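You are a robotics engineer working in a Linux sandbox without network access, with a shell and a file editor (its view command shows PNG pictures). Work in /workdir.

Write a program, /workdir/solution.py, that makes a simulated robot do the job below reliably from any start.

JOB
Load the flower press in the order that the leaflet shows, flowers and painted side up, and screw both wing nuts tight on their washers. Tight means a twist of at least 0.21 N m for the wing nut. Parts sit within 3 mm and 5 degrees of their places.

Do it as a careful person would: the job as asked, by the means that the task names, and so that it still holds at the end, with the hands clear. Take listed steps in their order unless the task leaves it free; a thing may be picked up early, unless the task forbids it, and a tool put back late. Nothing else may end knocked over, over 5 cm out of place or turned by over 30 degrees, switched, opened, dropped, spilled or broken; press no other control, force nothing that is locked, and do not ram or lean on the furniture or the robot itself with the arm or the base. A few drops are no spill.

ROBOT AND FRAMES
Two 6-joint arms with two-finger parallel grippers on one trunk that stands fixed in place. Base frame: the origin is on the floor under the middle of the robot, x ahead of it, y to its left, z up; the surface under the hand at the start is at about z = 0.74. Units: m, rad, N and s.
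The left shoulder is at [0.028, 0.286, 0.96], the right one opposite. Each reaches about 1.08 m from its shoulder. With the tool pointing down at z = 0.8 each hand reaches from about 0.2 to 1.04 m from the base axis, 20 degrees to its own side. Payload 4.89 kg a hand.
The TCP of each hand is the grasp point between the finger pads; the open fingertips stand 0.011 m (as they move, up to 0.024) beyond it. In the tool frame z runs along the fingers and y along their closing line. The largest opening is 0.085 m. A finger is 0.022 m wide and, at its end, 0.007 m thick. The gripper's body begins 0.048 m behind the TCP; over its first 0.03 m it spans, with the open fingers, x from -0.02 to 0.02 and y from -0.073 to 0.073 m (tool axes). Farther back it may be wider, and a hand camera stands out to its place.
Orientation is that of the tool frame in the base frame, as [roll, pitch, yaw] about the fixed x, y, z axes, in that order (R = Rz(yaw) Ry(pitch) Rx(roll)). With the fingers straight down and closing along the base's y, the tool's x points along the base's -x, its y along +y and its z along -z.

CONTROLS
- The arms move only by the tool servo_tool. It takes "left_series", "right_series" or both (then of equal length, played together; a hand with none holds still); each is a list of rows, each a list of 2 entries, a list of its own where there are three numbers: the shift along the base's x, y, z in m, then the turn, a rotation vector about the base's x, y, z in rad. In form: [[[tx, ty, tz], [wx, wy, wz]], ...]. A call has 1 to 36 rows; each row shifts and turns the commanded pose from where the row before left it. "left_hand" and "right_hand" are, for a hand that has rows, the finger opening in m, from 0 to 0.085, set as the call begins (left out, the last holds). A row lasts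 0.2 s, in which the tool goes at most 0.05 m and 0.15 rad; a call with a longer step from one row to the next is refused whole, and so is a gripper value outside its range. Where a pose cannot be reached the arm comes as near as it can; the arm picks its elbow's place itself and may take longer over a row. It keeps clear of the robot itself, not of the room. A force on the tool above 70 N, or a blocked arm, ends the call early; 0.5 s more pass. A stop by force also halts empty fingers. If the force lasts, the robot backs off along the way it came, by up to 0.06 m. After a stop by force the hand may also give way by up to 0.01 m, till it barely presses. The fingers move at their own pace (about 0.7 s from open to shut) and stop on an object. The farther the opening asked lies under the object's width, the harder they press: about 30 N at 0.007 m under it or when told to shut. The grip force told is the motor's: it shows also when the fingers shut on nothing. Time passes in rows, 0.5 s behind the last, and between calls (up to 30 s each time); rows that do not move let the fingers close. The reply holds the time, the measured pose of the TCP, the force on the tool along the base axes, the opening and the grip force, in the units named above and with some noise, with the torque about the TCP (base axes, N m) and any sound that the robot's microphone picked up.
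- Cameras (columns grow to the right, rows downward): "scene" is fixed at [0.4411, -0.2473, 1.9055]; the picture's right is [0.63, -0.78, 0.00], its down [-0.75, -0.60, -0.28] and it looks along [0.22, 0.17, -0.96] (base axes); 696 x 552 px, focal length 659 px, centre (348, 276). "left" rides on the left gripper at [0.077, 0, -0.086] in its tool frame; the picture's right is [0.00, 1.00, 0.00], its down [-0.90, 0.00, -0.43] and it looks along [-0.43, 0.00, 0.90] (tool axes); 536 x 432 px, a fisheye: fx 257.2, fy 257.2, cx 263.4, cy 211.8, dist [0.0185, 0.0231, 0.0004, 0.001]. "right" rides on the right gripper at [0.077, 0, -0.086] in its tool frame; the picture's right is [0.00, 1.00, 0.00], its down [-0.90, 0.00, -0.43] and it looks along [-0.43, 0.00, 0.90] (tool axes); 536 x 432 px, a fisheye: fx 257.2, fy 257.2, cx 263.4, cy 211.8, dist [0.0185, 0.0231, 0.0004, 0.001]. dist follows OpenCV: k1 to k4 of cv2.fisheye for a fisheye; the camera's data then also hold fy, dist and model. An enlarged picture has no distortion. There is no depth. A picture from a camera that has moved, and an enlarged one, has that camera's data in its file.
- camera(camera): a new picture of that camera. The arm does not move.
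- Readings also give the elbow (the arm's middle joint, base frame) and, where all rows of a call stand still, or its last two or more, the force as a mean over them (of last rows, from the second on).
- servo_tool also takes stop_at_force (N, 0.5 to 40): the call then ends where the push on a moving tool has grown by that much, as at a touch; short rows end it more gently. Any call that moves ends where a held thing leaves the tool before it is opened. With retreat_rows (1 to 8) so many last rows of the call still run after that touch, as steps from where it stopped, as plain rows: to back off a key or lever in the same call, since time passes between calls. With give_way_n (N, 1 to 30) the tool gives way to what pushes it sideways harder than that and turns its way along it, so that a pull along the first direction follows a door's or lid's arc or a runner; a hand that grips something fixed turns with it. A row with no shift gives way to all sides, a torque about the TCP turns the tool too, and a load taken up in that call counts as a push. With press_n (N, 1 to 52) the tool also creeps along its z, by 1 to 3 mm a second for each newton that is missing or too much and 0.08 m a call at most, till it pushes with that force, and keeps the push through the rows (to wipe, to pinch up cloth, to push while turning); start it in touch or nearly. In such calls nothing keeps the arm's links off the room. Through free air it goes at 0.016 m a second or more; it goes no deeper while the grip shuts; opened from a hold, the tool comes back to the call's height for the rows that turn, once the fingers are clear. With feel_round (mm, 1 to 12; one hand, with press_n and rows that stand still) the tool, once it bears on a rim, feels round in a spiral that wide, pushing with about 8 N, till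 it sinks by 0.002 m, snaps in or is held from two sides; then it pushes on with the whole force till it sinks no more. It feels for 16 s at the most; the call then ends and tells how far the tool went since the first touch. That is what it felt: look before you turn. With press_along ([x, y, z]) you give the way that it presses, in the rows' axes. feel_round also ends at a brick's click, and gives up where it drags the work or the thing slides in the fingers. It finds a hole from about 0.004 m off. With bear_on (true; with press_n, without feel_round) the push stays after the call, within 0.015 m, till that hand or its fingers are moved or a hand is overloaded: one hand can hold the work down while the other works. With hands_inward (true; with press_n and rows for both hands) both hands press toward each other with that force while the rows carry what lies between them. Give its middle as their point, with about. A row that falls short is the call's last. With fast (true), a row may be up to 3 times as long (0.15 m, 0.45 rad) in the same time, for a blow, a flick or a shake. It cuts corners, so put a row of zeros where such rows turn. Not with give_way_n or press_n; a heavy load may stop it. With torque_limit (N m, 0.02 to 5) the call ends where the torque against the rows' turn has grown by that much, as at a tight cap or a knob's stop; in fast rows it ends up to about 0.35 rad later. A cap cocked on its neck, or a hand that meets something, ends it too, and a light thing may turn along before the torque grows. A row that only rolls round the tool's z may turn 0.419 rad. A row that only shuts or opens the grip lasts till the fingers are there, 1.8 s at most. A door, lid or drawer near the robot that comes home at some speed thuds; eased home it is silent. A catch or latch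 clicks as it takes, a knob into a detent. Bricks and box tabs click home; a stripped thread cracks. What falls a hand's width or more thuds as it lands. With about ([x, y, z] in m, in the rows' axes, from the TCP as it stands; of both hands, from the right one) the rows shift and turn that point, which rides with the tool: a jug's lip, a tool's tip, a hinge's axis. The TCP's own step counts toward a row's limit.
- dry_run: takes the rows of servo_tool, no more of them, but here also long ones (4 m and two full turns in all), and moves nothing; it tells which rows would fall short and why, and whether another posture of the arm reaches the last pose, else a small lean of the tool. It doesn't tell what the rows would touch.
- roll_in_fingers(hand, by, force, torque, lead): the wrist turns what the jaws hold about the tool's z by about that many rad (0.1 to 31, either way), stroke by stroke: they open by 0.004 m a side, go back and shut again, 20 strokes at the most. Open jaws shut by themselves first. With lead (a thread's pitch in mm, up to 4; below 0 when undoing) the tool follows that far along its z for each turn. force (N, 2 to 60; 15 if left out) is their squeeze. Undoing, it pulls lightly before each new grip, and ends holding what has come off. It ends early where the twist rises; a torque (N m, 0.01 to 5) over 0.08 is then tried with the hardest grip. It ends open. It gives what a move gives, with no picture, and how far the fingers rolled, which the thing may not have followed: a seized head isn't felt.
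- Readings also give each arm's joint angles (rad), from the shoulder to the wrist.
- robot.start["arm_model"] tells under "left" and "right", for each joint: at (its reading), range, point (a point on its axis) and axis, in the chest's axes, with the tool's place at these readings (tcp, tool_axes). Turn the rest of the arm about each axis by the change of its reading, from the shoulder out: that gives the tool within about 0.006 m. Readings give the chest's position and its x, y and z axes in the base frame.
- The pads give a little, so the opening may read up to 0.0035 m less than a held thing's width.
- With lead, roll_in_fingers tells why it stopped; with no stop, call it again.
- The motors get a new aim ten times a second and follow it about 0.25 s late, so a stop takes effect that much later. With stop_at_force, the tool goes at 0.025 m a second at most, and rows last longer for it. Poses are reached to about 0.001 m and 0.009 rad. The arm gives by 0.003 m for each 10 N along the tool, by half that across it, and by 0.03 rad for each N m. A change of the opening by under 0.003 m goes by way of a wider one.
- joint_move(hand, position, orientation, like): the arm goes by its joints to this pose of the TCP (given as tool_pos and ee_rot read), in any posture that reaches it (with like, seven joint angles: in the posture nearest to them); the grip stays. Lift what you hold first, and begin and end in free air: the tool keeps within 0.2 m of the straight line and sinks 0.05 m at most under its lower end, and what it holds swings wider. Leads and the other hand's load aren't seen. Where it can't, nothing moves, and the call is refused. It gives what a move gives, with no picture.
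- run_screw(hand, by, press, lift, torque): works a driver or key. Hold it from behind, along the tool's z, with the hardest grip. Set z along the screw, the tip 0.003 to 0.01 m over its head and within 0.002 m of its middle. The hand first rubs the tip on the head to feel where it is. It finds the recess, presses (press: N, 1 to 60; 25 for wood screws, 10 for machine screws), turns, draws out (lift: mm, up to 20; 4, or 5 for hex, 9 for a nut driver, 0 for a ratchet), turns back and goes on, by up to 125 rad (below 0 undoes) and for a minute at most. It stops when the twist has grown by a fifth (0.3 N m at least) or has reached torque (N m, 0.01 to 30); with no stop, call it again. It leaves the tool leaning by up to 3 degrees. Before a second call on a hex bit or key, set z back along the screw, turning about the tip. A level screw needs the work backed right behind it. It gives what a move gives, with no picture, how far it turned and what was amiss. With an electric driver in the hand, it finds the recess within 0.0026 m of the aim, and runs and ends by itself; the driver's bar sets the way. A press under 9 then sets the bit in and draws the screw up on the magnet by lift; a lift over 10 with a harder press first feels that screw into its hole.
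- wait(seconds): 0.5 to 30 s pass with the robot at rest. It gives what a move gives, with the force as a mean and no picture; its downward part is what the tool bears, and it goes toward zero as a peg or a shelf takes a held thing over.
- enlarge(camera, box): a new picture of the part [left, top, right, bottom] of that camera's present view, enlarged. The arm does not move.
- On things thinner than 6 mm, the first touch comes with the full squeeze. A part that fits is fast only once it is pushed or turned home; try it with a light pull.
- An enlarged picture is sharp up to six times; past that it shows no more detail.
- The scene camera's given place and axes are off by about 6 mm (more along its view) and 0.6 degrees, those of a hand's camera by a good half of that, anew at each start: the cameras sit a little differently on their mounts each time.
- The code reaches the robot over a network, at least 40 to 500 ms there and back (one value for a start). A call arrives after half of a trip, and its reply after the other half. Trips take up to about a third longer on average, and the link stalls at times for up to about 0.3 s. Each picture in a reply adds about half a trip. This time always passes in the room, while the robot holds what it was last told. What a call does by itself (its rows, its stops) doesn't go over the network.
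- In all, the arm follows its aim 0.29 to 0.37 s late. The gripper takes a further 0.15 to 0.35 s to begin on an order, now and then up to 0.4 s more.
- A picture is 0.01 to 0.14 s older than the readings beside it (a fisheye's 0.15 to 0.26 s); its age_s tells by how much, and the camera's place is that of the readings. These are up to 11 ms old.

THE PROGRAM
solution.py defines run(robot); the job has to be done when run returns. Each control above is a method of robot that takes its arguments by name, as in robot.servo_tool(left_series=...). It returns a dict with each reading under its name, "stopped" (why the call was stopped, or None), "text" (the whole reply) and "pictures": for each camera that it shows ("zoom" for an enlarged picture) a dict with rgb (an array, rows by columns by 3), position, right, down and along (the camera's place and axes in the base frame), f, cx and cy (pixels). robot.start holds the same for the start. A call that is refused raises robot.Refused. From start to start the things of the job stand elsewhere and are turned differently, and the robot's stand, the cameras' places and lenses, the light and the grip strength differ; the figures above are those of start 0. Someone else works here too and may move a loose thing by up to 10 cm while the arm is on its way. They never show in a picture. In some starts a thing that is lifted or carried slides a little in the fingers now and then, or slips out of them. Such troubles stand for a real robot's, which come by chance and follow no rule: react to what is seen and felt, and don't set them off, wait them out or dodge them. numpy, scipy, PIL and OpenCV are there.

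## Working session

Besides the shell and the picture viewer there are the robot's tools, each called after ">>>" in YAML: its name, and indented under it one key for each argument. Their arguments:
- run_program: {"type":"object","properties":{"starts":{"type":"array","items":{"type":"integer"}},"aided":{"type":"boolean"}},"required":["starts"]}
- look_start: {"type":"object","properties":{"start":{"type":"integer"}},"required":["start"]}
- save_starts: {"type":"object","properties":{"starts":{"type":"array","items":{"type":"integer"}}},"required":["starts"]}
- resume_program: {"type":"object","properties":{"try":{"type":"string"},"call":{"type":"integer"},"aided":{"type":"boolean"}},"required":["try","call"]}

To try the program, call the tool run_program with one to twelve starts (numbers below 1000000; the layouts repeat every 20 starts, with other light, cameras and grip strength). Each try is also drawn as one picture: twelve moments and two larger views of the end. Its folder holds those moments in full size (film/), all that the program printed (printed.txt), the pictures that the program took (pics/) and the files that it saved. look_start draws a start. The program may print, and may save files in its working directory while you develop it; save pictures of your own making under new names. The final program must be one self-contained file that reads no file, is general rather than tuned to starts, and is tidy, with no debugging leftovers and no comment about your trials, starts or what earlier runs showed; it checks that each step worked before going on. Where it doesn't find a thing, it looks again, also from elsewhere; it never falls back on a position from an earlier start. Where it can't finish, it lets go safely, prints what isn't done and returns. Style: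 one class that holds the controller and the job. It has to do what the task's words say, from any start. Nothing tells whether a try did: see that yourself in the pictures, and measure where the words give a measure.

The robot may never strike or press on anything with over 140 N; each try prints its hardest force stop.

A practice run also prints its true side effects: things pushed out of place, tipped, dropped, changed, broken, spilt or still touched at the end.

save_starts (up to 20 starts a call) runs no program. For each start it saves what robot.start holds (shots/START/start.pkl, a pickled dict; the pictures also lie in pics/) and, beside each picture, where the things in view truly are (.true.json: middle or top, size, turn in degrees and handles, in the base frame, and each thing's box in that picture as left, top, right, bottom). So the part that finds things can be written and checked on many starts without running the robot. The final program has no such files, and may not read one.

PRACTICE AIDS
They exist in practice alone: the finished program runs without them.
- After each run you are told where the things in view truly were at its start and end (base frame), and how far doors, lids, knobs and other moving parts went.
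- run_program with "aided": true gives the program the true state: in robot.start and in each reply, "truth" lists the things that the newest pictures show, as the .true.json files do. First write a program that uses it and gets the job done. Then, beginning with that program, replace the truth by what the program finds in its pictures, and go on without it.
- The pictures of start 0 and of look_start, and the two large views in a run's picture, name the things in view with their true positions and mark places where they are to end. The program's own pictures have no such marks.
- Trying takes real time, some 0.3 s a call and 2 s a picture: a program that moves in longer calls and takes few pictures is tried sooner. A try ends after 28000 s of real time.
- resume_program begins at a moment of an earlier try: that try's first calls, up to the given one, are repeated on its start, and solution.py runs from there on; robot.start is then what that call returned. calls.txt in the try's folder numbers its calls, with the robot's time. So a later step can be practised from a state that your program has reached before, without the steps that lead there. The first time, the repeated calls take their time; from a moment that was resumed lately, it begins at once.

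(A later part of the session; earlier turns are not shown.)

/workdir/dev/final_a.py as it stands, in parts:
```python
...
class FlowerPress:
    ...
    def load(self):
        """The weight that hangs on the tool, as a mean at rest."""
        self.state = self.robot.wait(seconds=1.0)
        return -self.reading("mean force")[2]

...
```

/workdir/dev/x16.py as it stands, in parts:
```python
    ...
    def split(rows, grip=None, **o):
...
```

View /workdir/pics/m.png

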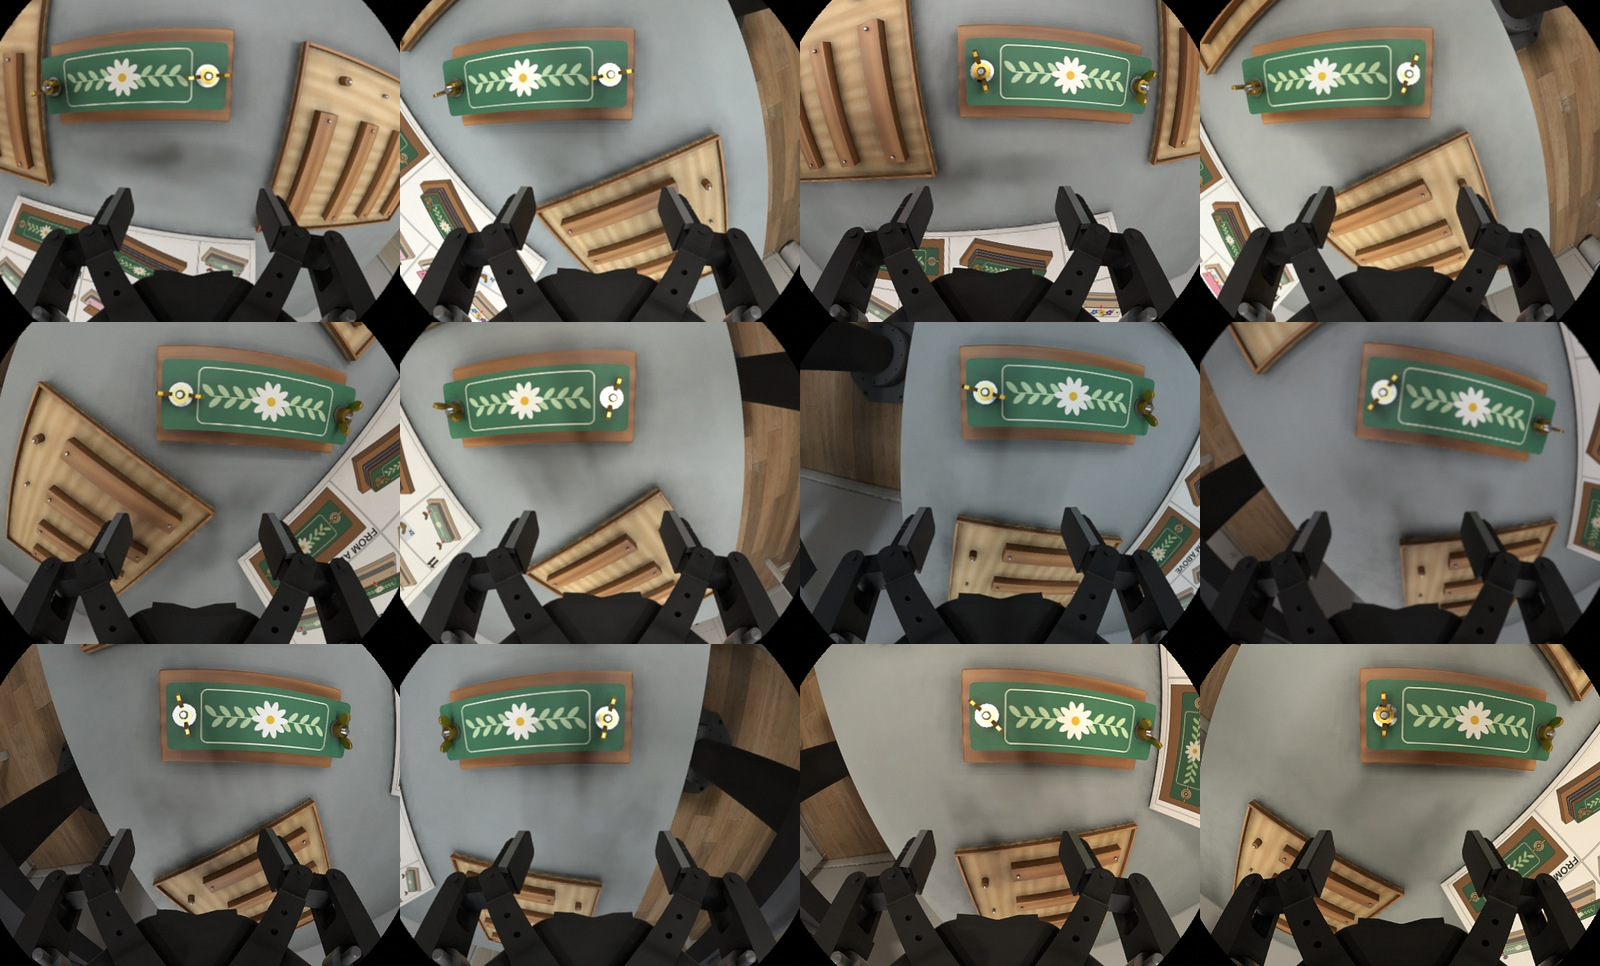

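```bash
cd /workdir; cat > /tmp/seq.py <<'E'
import sys,glob,json,numpy as np
d=f'/workdir/runs/{sys.argv[1]}'; a,b=int(sys.argv[2]),int(sys.argv[3])
print(sys.argv[1],[(f.split('/')[-1][:-5],np.round(json.load(open(f))['position'],2).tolist()) for f in sorted(glob.glob(d+'/pics/*.json')) if a<=int(f.split('/')[-1][:3])<=b and 'zoom' not in f])
E
python3 /tmp/seq.py 050_start286 195 255; python3 /tmp/seq.py 050_start277 295 325;  python3 /tmp/seq.py 050_start284 345 375; python3 /tmp/seq.py 050_start278 258 300; python3 /tmp/seq.py 050_start285 275 380
```

```text
050_start286 [('196_right', [0.67, -0.33, 0.93]), ('207_right', [0.7, -0.06, 0.93]), ('209_right', [0.75, -0.21, 1.07]), ('211_right', [0.68, -0.22, 0.93]), ('219_right', [0.69, -0.05, 0.92]), ('224_right', [0.68, -0.06, 0.9]), ('229_right', [0.7, -0.06, 0.94]), ('231_right', [0.57, -0.3, 1.08]), ('233_right', [0.66, -0.41, 0.93]), ('243_right', [0.7, -0.06, 0.94]), ('246_right', [0.75, -0.28, 1.07]), ('248_right', [0.67, -0.24, 0.93]), ('255_right', [0.69, -0.05, 0.92])]
050_start277 [('297_right', [0.74, -0.01, 0.93]), ('300_right', [0.49, -0.27, 0.93]), ('311_right', [0.73, -0.01, 0.94]), ('315_right', [0.49, -0.27, 1.07]), ('317_right', [0.52, -0.22, 0.93]), ('320_right', [0.74, -0.02, 0.94]), ('323_right', [0.52, -0.22, 0.93])]
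050_start284 [('347_right', [0.59, 0.11, 0.94]), ('351_right', [0.57, -0.27, 0.93]), ('361_right', [0.59, 0.1, 0.94]), ('364_right', [0.57, -0.27, 1.07]), ('366_right', [0.61, -0.29, 0.93]), ('370_right', [0.59, 0.11, 0.94]), ('373_right', [0.61, -0.29, 0.93])]
050_start278 [('258_left', [0.58, 0.09, 0.93]), ('262_right', [0.57, -0.3, 1.08]), ('264_right', [0.44, -0.18, 0.93]), ('267_right', [0.56, -0.05, 0.94]), ('270_right', [0.45, -0.18, 0.93]), ('280_right', [0.49, -0.05, 0.91]), ('294_right', [0.56, -0.05, 0.94]), ('297_right', [0.48, -0.05, 0.91])]
050_start285 [('280_left', [0.43, -0.09, 0.92]), ('289_left', [0.5, -0.09, 0.94]), ('294_right', [0.57, -0.3, 1.08]), ('296_right', [0.57, -0.09, 0.93]), ('300_left', [0.57, 0.3, 1.09]), ('303_right', [0.68, -0.26, 1.08]), ('306_right', [0.58, -0.09, 0.93]), ('310_left', [0.68, 0.26, 1.09]), ('313_right', [0.43, -0.24, 1.08]), ('315_right', [0.42, -0.28, 0.93]), ('318_right', [0.64, -0.08, 0.93]), ('322_right', [0.42, -0.28, 0.93]), ('330_right', [0.62, -0.0, 0.93]), ('339_right', [0.64, -0.08, 0.94]), ('342_right', [0.57, -0.3, 1.09]), ('344_right', [0.57, -0.09, 0.93]), ('348_left', [0.57, 0.3, 1.09]), ('351_right', [0.68, -0.26, 1.09]), ('354_right', [0.58, -0.09, 0.93]), ('358_left', [0.68, 0.26, 1.09]), ('361_right', [0.43, -0.24, 1.08]), ('363_right', [0.57, -0.09, 0.93]), ('367_left', [0.43, 0.24, 1.09]), ('369_left', [0.43, 0.2, 0.93]), ('373_left', [0.5, -0.1, 0.94]), ('376_left', [0.42, 0.2, 0.93])]
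```

```bash
cd /workdir && md5sum solution.py dev/final_a.py && wc -l solution.py && python3 -m py_compile solution.py && echo ok && grep -nE "open\(|pickle|truth|imwrite|\.save\(" solution.py | head; ls
```

```text
1a63023ffdd684675e46c5479adc44b5  solution.py
1a63023ffdd684675e46c5479adc44b5  dev/final_a.py
1442 solution.py
ok
__pycache__
dev
pics
runs
shots
solution.py
start0
```

```bash
cd /workdir && sed -n 1,330p solution.py
```

```text
"""Load the flower press in the leaflet's order and screw both wing nuts tight."""
import time
from collections import namedtuple
from contextlib import suppress
from itertools import islice, product

import cv2
import numpy as np
from scipy.spatial.transform import Rotation

# Steps 2 to 9 of the leaflet, from the bottom up; washers and wing nuts follow.
LAYERS = ("spacer", "flower blotter", "pink blotter", "spacer",
          "flower blotter", "pink blotter", "spacer", "top board")

# The kit's measures (m). A thing's pose is that of its top face, a nut's that of its hub's top.
TABLE_Z = 0.74
BASE_SIZE = (0.190, 0.090)
BASE_Z = TABLE_Z + 0.016
BASE_BEVEL = 0.0006
BOLT_X = 0.070
BOLT_LENGTH = 0.0445
BOLT_TIP_RADIUS = 0.002
SHEET_SIZE = (0.168, 0.054)
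SHEET_HOLE_RADIUS = 0.00375
WASHER_RADIUS = 0.00895
HUB_RADIUS = 0.00646
BORE_RADIUS = 0.00336
NUT_SIZE = (0.031, 0.003)
WING_WIDTH = 0.0028
FALLEN_ROLL = 2.06
WING_END = (0.0155, 0.001)
THICKNESS = {"spacer": 0.004, "flower blotter": 0.002, "pink blotter": 0.002, "top board": 0.009,
             "washer": 0.0016, "wing nut": 0.008}
TRAY_REST_Z = TABLE_Z + 0.0215
LOOSE_Z = TABLE_Z + 0.013

# The mix of colours that drops from wood to table, and the score from which a washer or a nut shows clearly.
WOOD_EDGE = np.array([1.0, 0.0, -1.0])
CLEAR = 0.7

# Screwing: the twist aimed at (N m), the push that keeps the base from turning along (N), the headings
# between which the wrist strokes, and the openings that drive the wings, clear the bolt and pass round the wings.
TWIST = 0.36
HOLD_DOWN = 22
STROKE_START, STROKE_END = 1.75, -1.65
SLOT, PAST_BOLT, ROUND_WINGS = 0.0045, 0.0075, 0.044

# The turn (rad) beyond which a press that was dragged along is slid back.
DRAGGED = 0.33

# The robot: its level reach from an arm's first axis, the farthest x searched, a height that clears all things.
SIDE = {"left": 1, "right": -1}
REACH = 0.895
FARTHEST = 0.86
TRAVEL_Z = 0.845
ARM_GIVE = 0.0003
FINGER_WIDTH = 0.022
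STILL = [[0.0, 0.0, 0.0], [0.0, 0.0, 0.0]]
FINGERS_DOWN = np.diag([-1.0, 1, -1, 1])

# Fitting: the spread that pins a part of a pose, and the turns at which rectangles are sought.
FIXED = 1e-6
ALL_YAWS = np.radians(np.arange(-90, 90, 3))

Edges = namedtuple("Edges", "points part pixels across found")

# Raised where a step did not go as it should and has to be started afresh.
Setback = RuntimeError


# ---------------------------------------------------------------- geometry

def frame(position=(0, 0, 0), yaw=0.0):
    return nudge(np.r_[position, 0, 0, yaw])


def nudge(step):
    """The pose given by a shift and a rotation vector."""
    pose = np.eye(4)
    pose[:3, :3] = cv2.Rodrigues(np.array(step[3:6], float))[0]
    pose[:3, 3] = step[:3]
    return pose


def tipping(roll=0.0, pitch=0.0):
    return nudge((0, 0, 0, roll, pitch, 0))


def leaning(yaw, roll, pitch=0.0):
    """A tipping about the level axes of a thing with that yaw."""
    return frame(yaw=yaw) @ tipping(roll, pitch) @ frame(yaw=-yaw)


def tool_frame(position, yaw=0.0):
    """Fingers down, closing across the heading yaw, the camera behind them."""
    return frame(position, yaw) @ FINGERS_DOWN


def eye_over(point, tool_z, yaw=0.0):
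    """The tool pose at that height that puts the camera straight over a point."""
    return tool_frame((point[0] + 0.077 * np.cos(yaw), point[1] + 0.077 * np.sin(yaw), tool_z), yaw)


def step_between(start, end):
    """Shift and rotation vector, in base axes, that lead from one pose to another."""
    turn = Rotation.from_matrix(end[:3, :3] @ start[:3, :3].T).as_rotvec()
    return np.r_[end[:3, 3] - start[:3, 3], turn]


def shifted(pose, shift):
    return frame(shift) @ pose


def at_height(pose, z):
    return shifted(pose, (0, 0, z - pose[2, 3]))


def apply(pose, points):
    return np.asarray(points) @ pose[:3, :3].T + pose[:3, 3]


def inverse(pose):
    return np.linalg.inv(pose)


def distance(one, other):
    return np.linalg.norm(one[:3, 3] - other[:3, 3])


def same_place(pose, known):
    return known is not None and distance(pose, known) + BOLT_X * abs(step_between(known, pose)[5]) < 0.0025


def yaw_of(pose):
    return np.arctan2(pose[1, 0], pose[0, 0])


def heading_of(tool):
    return yaw_of(-tool)


def tilt_of(pose):
    return np.arccos(min(1.0, abs(pose[2, 2])))


def facing(pose, yaw):
    """A symmetric thing's pose, turned half round if it then points nearer to yaw."""
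    return pose if np.cos(yaw_of(pose) - yaw) >= 0 else pose @ frame(yaw=np.pi)


def fingertip(opening):
    """How far the fingertips stand beyond the TCP."""
    return np.interp(opening, [0.018, 0.032, 0.054, 0.068, 0.085], [0.0243, 0.0232, 0.0201, 0.0166, 0.011])


def on_corners(pitch, opening):
    """The tool, tipped about its closing line, with the lower corners of its fingertips round the origin."""
    return tipping(pitch=pitch) @ tool_frame((-np.sign(pitch) * FINGER_WIDTH / 2, 0, fingertip(opening) - 0.0015))


def rows_through(poses, pace):
    """Rows that lead from pose to pose in straight lines, by at most pace (m) each."""
    rows = []
    for start, end in zip(poses, poses[1:]):
        step = step_between(start, end)
        count = int(np.ceil(max(1, np.linalg.norm(step[:3]) / pace, np.linalg.norm(step[3:]) / 0.14)))
        rows += [(step / count).reshape(2, 3).tolist()] * count
    return rows


def rising_row(rise):
    return [[[0.0, 0.0, float(rise)], [0.0, 0.0, 0.0]]]


def rolling_rows(angle, pace):
    count = int(np.ceil(max(1, abs(angle) / pace)))
    return [[[0.0, 0.0, 0.0], [0.0, 0.0, float(angle / count)]]] * count


# ---------------------------------------------------------------- pictures

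def project(view, points, camera=None):
    """Pixels at which a view shows points of the base frame."""
    camera = view["camera"] if camera is None else camera
    x, y, z = np.moveaxis((np.asarray(points) - camera[:3, 3]) @ camera[:3, :3], -1, 0)
    if view["dist"] is None:
        scale = 1 / np.maximum(z, 1e-6)
    else:
        radius = np.hypot(x, y)
        angle = np.arctan2(radius, z)
        scale = angle * np.polyval(np.r_[view["dist"][::-1], 1], angle ** 2) / np.maximum(radius, 1e-12)
    return np.stack([x * scale, y * scale], -1) * view["focal"] + view["centre"]


def sample(image, pixels):
    pixels = np.asarray(pixels, np.float32)
    return cv2.remap(image, pixels[..., 0], pixels[..., 1], cv2.INTER_LINEAR)


def covered(view, pose, size=SHEET_SIZE):
    """The view with one more rectangle that hides what lies behind it."""
    return dict(view, covers=view["covers"] + [(pose, size)])


def in_sight(view, points, margin=3):
    """Which points lie in the picture, behind neither the gripper nor a cover."""
    pixels = project(view, points)
    height, width = view["image"].shape[:2]
    clear = np.all((pixels > margin) & (pixels < np.array([width, height]) - 1 - margin), -1)
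    if view["dist"] is not None:
        clear &= np.linalg.norm(pixels - view["centre"], axis=-1) < 0.535 * width
    to_tool = inverse(view["tool"])
    eye = apply(to_tool, view["camera"][:3, 3])
    ray = apply(to_tool, points) - eye
    spare = 0.55 / view["focal"][0]
    for x in (0.011 + spare, 0.0, -0.011 - spare):
        share = (x - eye[0]) / np.minimum(ray[..., 0], -1e-9)
        y, z = np.abs(eye[1] + share * ray[..., 1]), eye[2] + share * ray[..., 2]
        finger = (z < fingertip(view["opening"]) + spare) & (y > view["opening"] / 2 - spare) & (y < 0.08)
        clear &= ~((share < 1) & (finger | (z < -0.052)))
    for pose, size in view["covers"]:
        eye = apply(inverse(pose), view["camera"][:3, 3])
        ray = apply(inverse(pose), points) - eye
        hit = eye[:2] - ray[..., :2] * (eye[2] / np.minimum(ray[..., 2:], -1e-9))
        clear &= np.any(np.abs(hit) > np.array(size) / 2 + 0.0008, -1)
    return clear


def tones(rgb):
    """Lightness, redness and yellowness of each pixel; the grey table has none of the last two."""
    logs = np.log(rgb + 6)
    return logs.mean(-1), logs[..., 0] - logs[..., 1], logs[..., 1] - logs[..., 2]


def grey_gains(rgb):
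    """The gains that make a picture's table a mid grey: the commonest hue, cooler ones preferred to wood."""
    height, width = rgb.shape[:2]
    part = rgb[:height * 3 // 5, width // 5:-width // 5].astype(np.float32)
    light, red, yellow = tones(part)
    bright = light > 4.3
    hues = np.linspace(-0.3, 0.3, 61)
    counts = np.histogram2d(red[bright], yellow[bright], [np.r_[hues - 0.005, 0.305]] * 2)[0]
    counts = cv2.GaussianBlur(counts, (0, 0), 1.5) * np.exp(-(hues[:, None] + hues) / 0.2)
    row, column = np.unravel_index(counts.argmax(), counts.shape)
    grey = bright & (np.hypot(red - hues[row], yellow - hues[column]) < 0.06)
    return (145 / np.median(part[grey], axis=0)).astype(np.float32)


def exposure(rgb):
    """How much brighter than usual the grey in a picture is."""
    light, red, yellow = tones(rgb[::3, ::3])
    grey = (np.abs(red) < 0.1) & (np.abs(yellow) < 0.1) & (light > 4.4)
    return np.exp(np.median(light[grey])) / 156 if grey.mean() > 0.1 else 1.0


def likeness(rgb, kind):
    """How much each pixel looks like the top of that kind of thing, from 0 to 1."""
    light, red, yellow = tones(rgb)
    if kind == "spacer":
        return np.exp(-(red - 0.31) ** 2 / (2 * 0.07 ** 2) - (yellow - 0.36) ** 2 / (2 * 0.13 ** 2))
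    if kind == "pink blotter":
        return np.clip((red - 0.08) / 0.08, 0, 1) * np.clip((0.05 - yellow) / 0.08, 0, 1) * (yellow > -0.35)
    if kind == "base":
        return np.clip((red - 0.1) / 0.1, 0, 1) * np.clip((yellow - 0.08) / 0.1, 0, 1)
    if kind == "top board":
        return np.clip(-7.4 * red - 0.4, 0, 1) * (yellow > 0.05)
    if kind == "wing nut":
        return np.clip((yellow - 0.6 * np.abs(red)) / 0.5, 0, 1) * (red > -0.05) * (light > 3.3)
    grey = np.exp(-(red ** 2 + yellow ** 2) / (2 * 0.1 ** 2))
    if kind == "flower blotter":
        petal = ((yellow < -0.25) | (yellow > 0.8)) & (light > 4)
        return np.maximum(grey * np.clip((light - 4.9) / 0.35, 0, 1), petal)
    return grey


def plan_view(view, near, reach, pixel):
    """A level square round near, as if seen from straight above: its places, their colours and which of them show."""
    half = round(reach / pixel)
    steps = np.arange(-half, half + 1) * pixel
    places = np.stack(np.broadcast_arrays(steps[None, :], steps[:, None], 0.0), -1) + near
    rgb = sample(view["image"], project(view, places))
    return places, rgb, in_sight(view, places) & (rgb.max(-1) > 30)


def peaks(scores, yaws, places, radius, size, least):
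    """The poses and scores of a plan view's best places within a radius, each clear of those before it."""
    middle = places[len(places) // 2, len(places) // 2]
    scores[(np.linalg.norm(places - middle, axis=-1) > radius) | (places[..., 0] > FARTHEST)] = 0
    while scores.max() > least:
        _, peak, _, (column, row) = cv2.minMaxLoc(scores)
        pose = frame(places[row, column], yaws[row, column])
        yield pose, peak
        scores[np.all(np.abs(apply(inverse(pose), places)[..., :2]) < np.add(size, 0.01) * 0.7, -1)] = 0


def find_rings(view, kind, near, radius, pixel, least):
    """Washers or nuts round near, by their round rim and bore and by their colour, the clearest first."""
    def mean(layer, weights, phases=1):
        return cv2.filter2D(layer.astype(np.float32), -1, (weights * phases / weights.sum()).astype(np.float32))

    rim, faint, telling = (WASHER_RADIUS, 0.03, 0.3) if kind == "washer" else (HUB_RADIUS, 0.08, 1.0)
    places, rgb, seen = plan_view(view, near, radius + 0.02, pixel)
    logs = np.log(rgb + 20)
    slopes = (cv2.Sobel(logs, -1, 1, 0) + 1j * cv2.Sobel(logs, -1, 0, 1)) / (8000 * pixel)
    lines = seen * (slopes ** 2).sum(-1) / ((np.abs(slopes) ** 2).sum(-1) + faint ** 2)
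    steps = np.arange(-round(0.02 / pixel), round(0.02 / pixel) + 1) * pixel
    out, angle = np.hypot(steps[None, :], steps[:, None]), np.arctan2(steps[:, None], steps[None, :])
    colour = telling * np.where(seen, likeness(rgb, kind), 1)
    scores = mean(colour, out < rim) - mean(colour, (out > rim + 0.003) & (out < 0.02))
    for share, edge, blur in ((0.65, rim, 0.0012), (0.35, BORE_RADIUS, 0.0008)):
        ring = np.exp(-0.5 * ((out - edge) / blur) ** 2)
        scores += share * (mean(lines.real, ring, np.cos(2 * angle)) + mean(lines.imag, ring, np.sin(2 * angle)))
    return peaks(scores * (mean(seen, out < rim + 0.003) > 0.8), 0 * scores, places, radius, (0.018, 0.018), least)


def find_rectangles(view, kind, size, near, radius, yaws, pixel, least):
    """Level rectangles round near that stand out in their kind's colour, the clearest first.

    Of the base only the margin counts that the stack leaves free, and it has the table round it.
    """
    def box_sum(layers, size):
        box = tuple(2 * round(side / pixel / 2 - 0.5) + 1 for side in size)
        return cv2.boxFilter(layers, -1, box, normalize=False), np.prod(box)

    places, rgb, seen = plan_view(view, near, radius + 0.6 * size[0] + 0.01, pixel)
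    half = len(places) // 2
    inside = likeness(rgb, kind)
    around = 1 - likeness(rgb, "table") if kind == "base" else inside
    layers = np.dstack([inside * seen, seen, around * seen]).astype(np.float32)
    best, best_yaw = np.zeros(seen.shape, np.float32), np.zeros(seen.shape)
```

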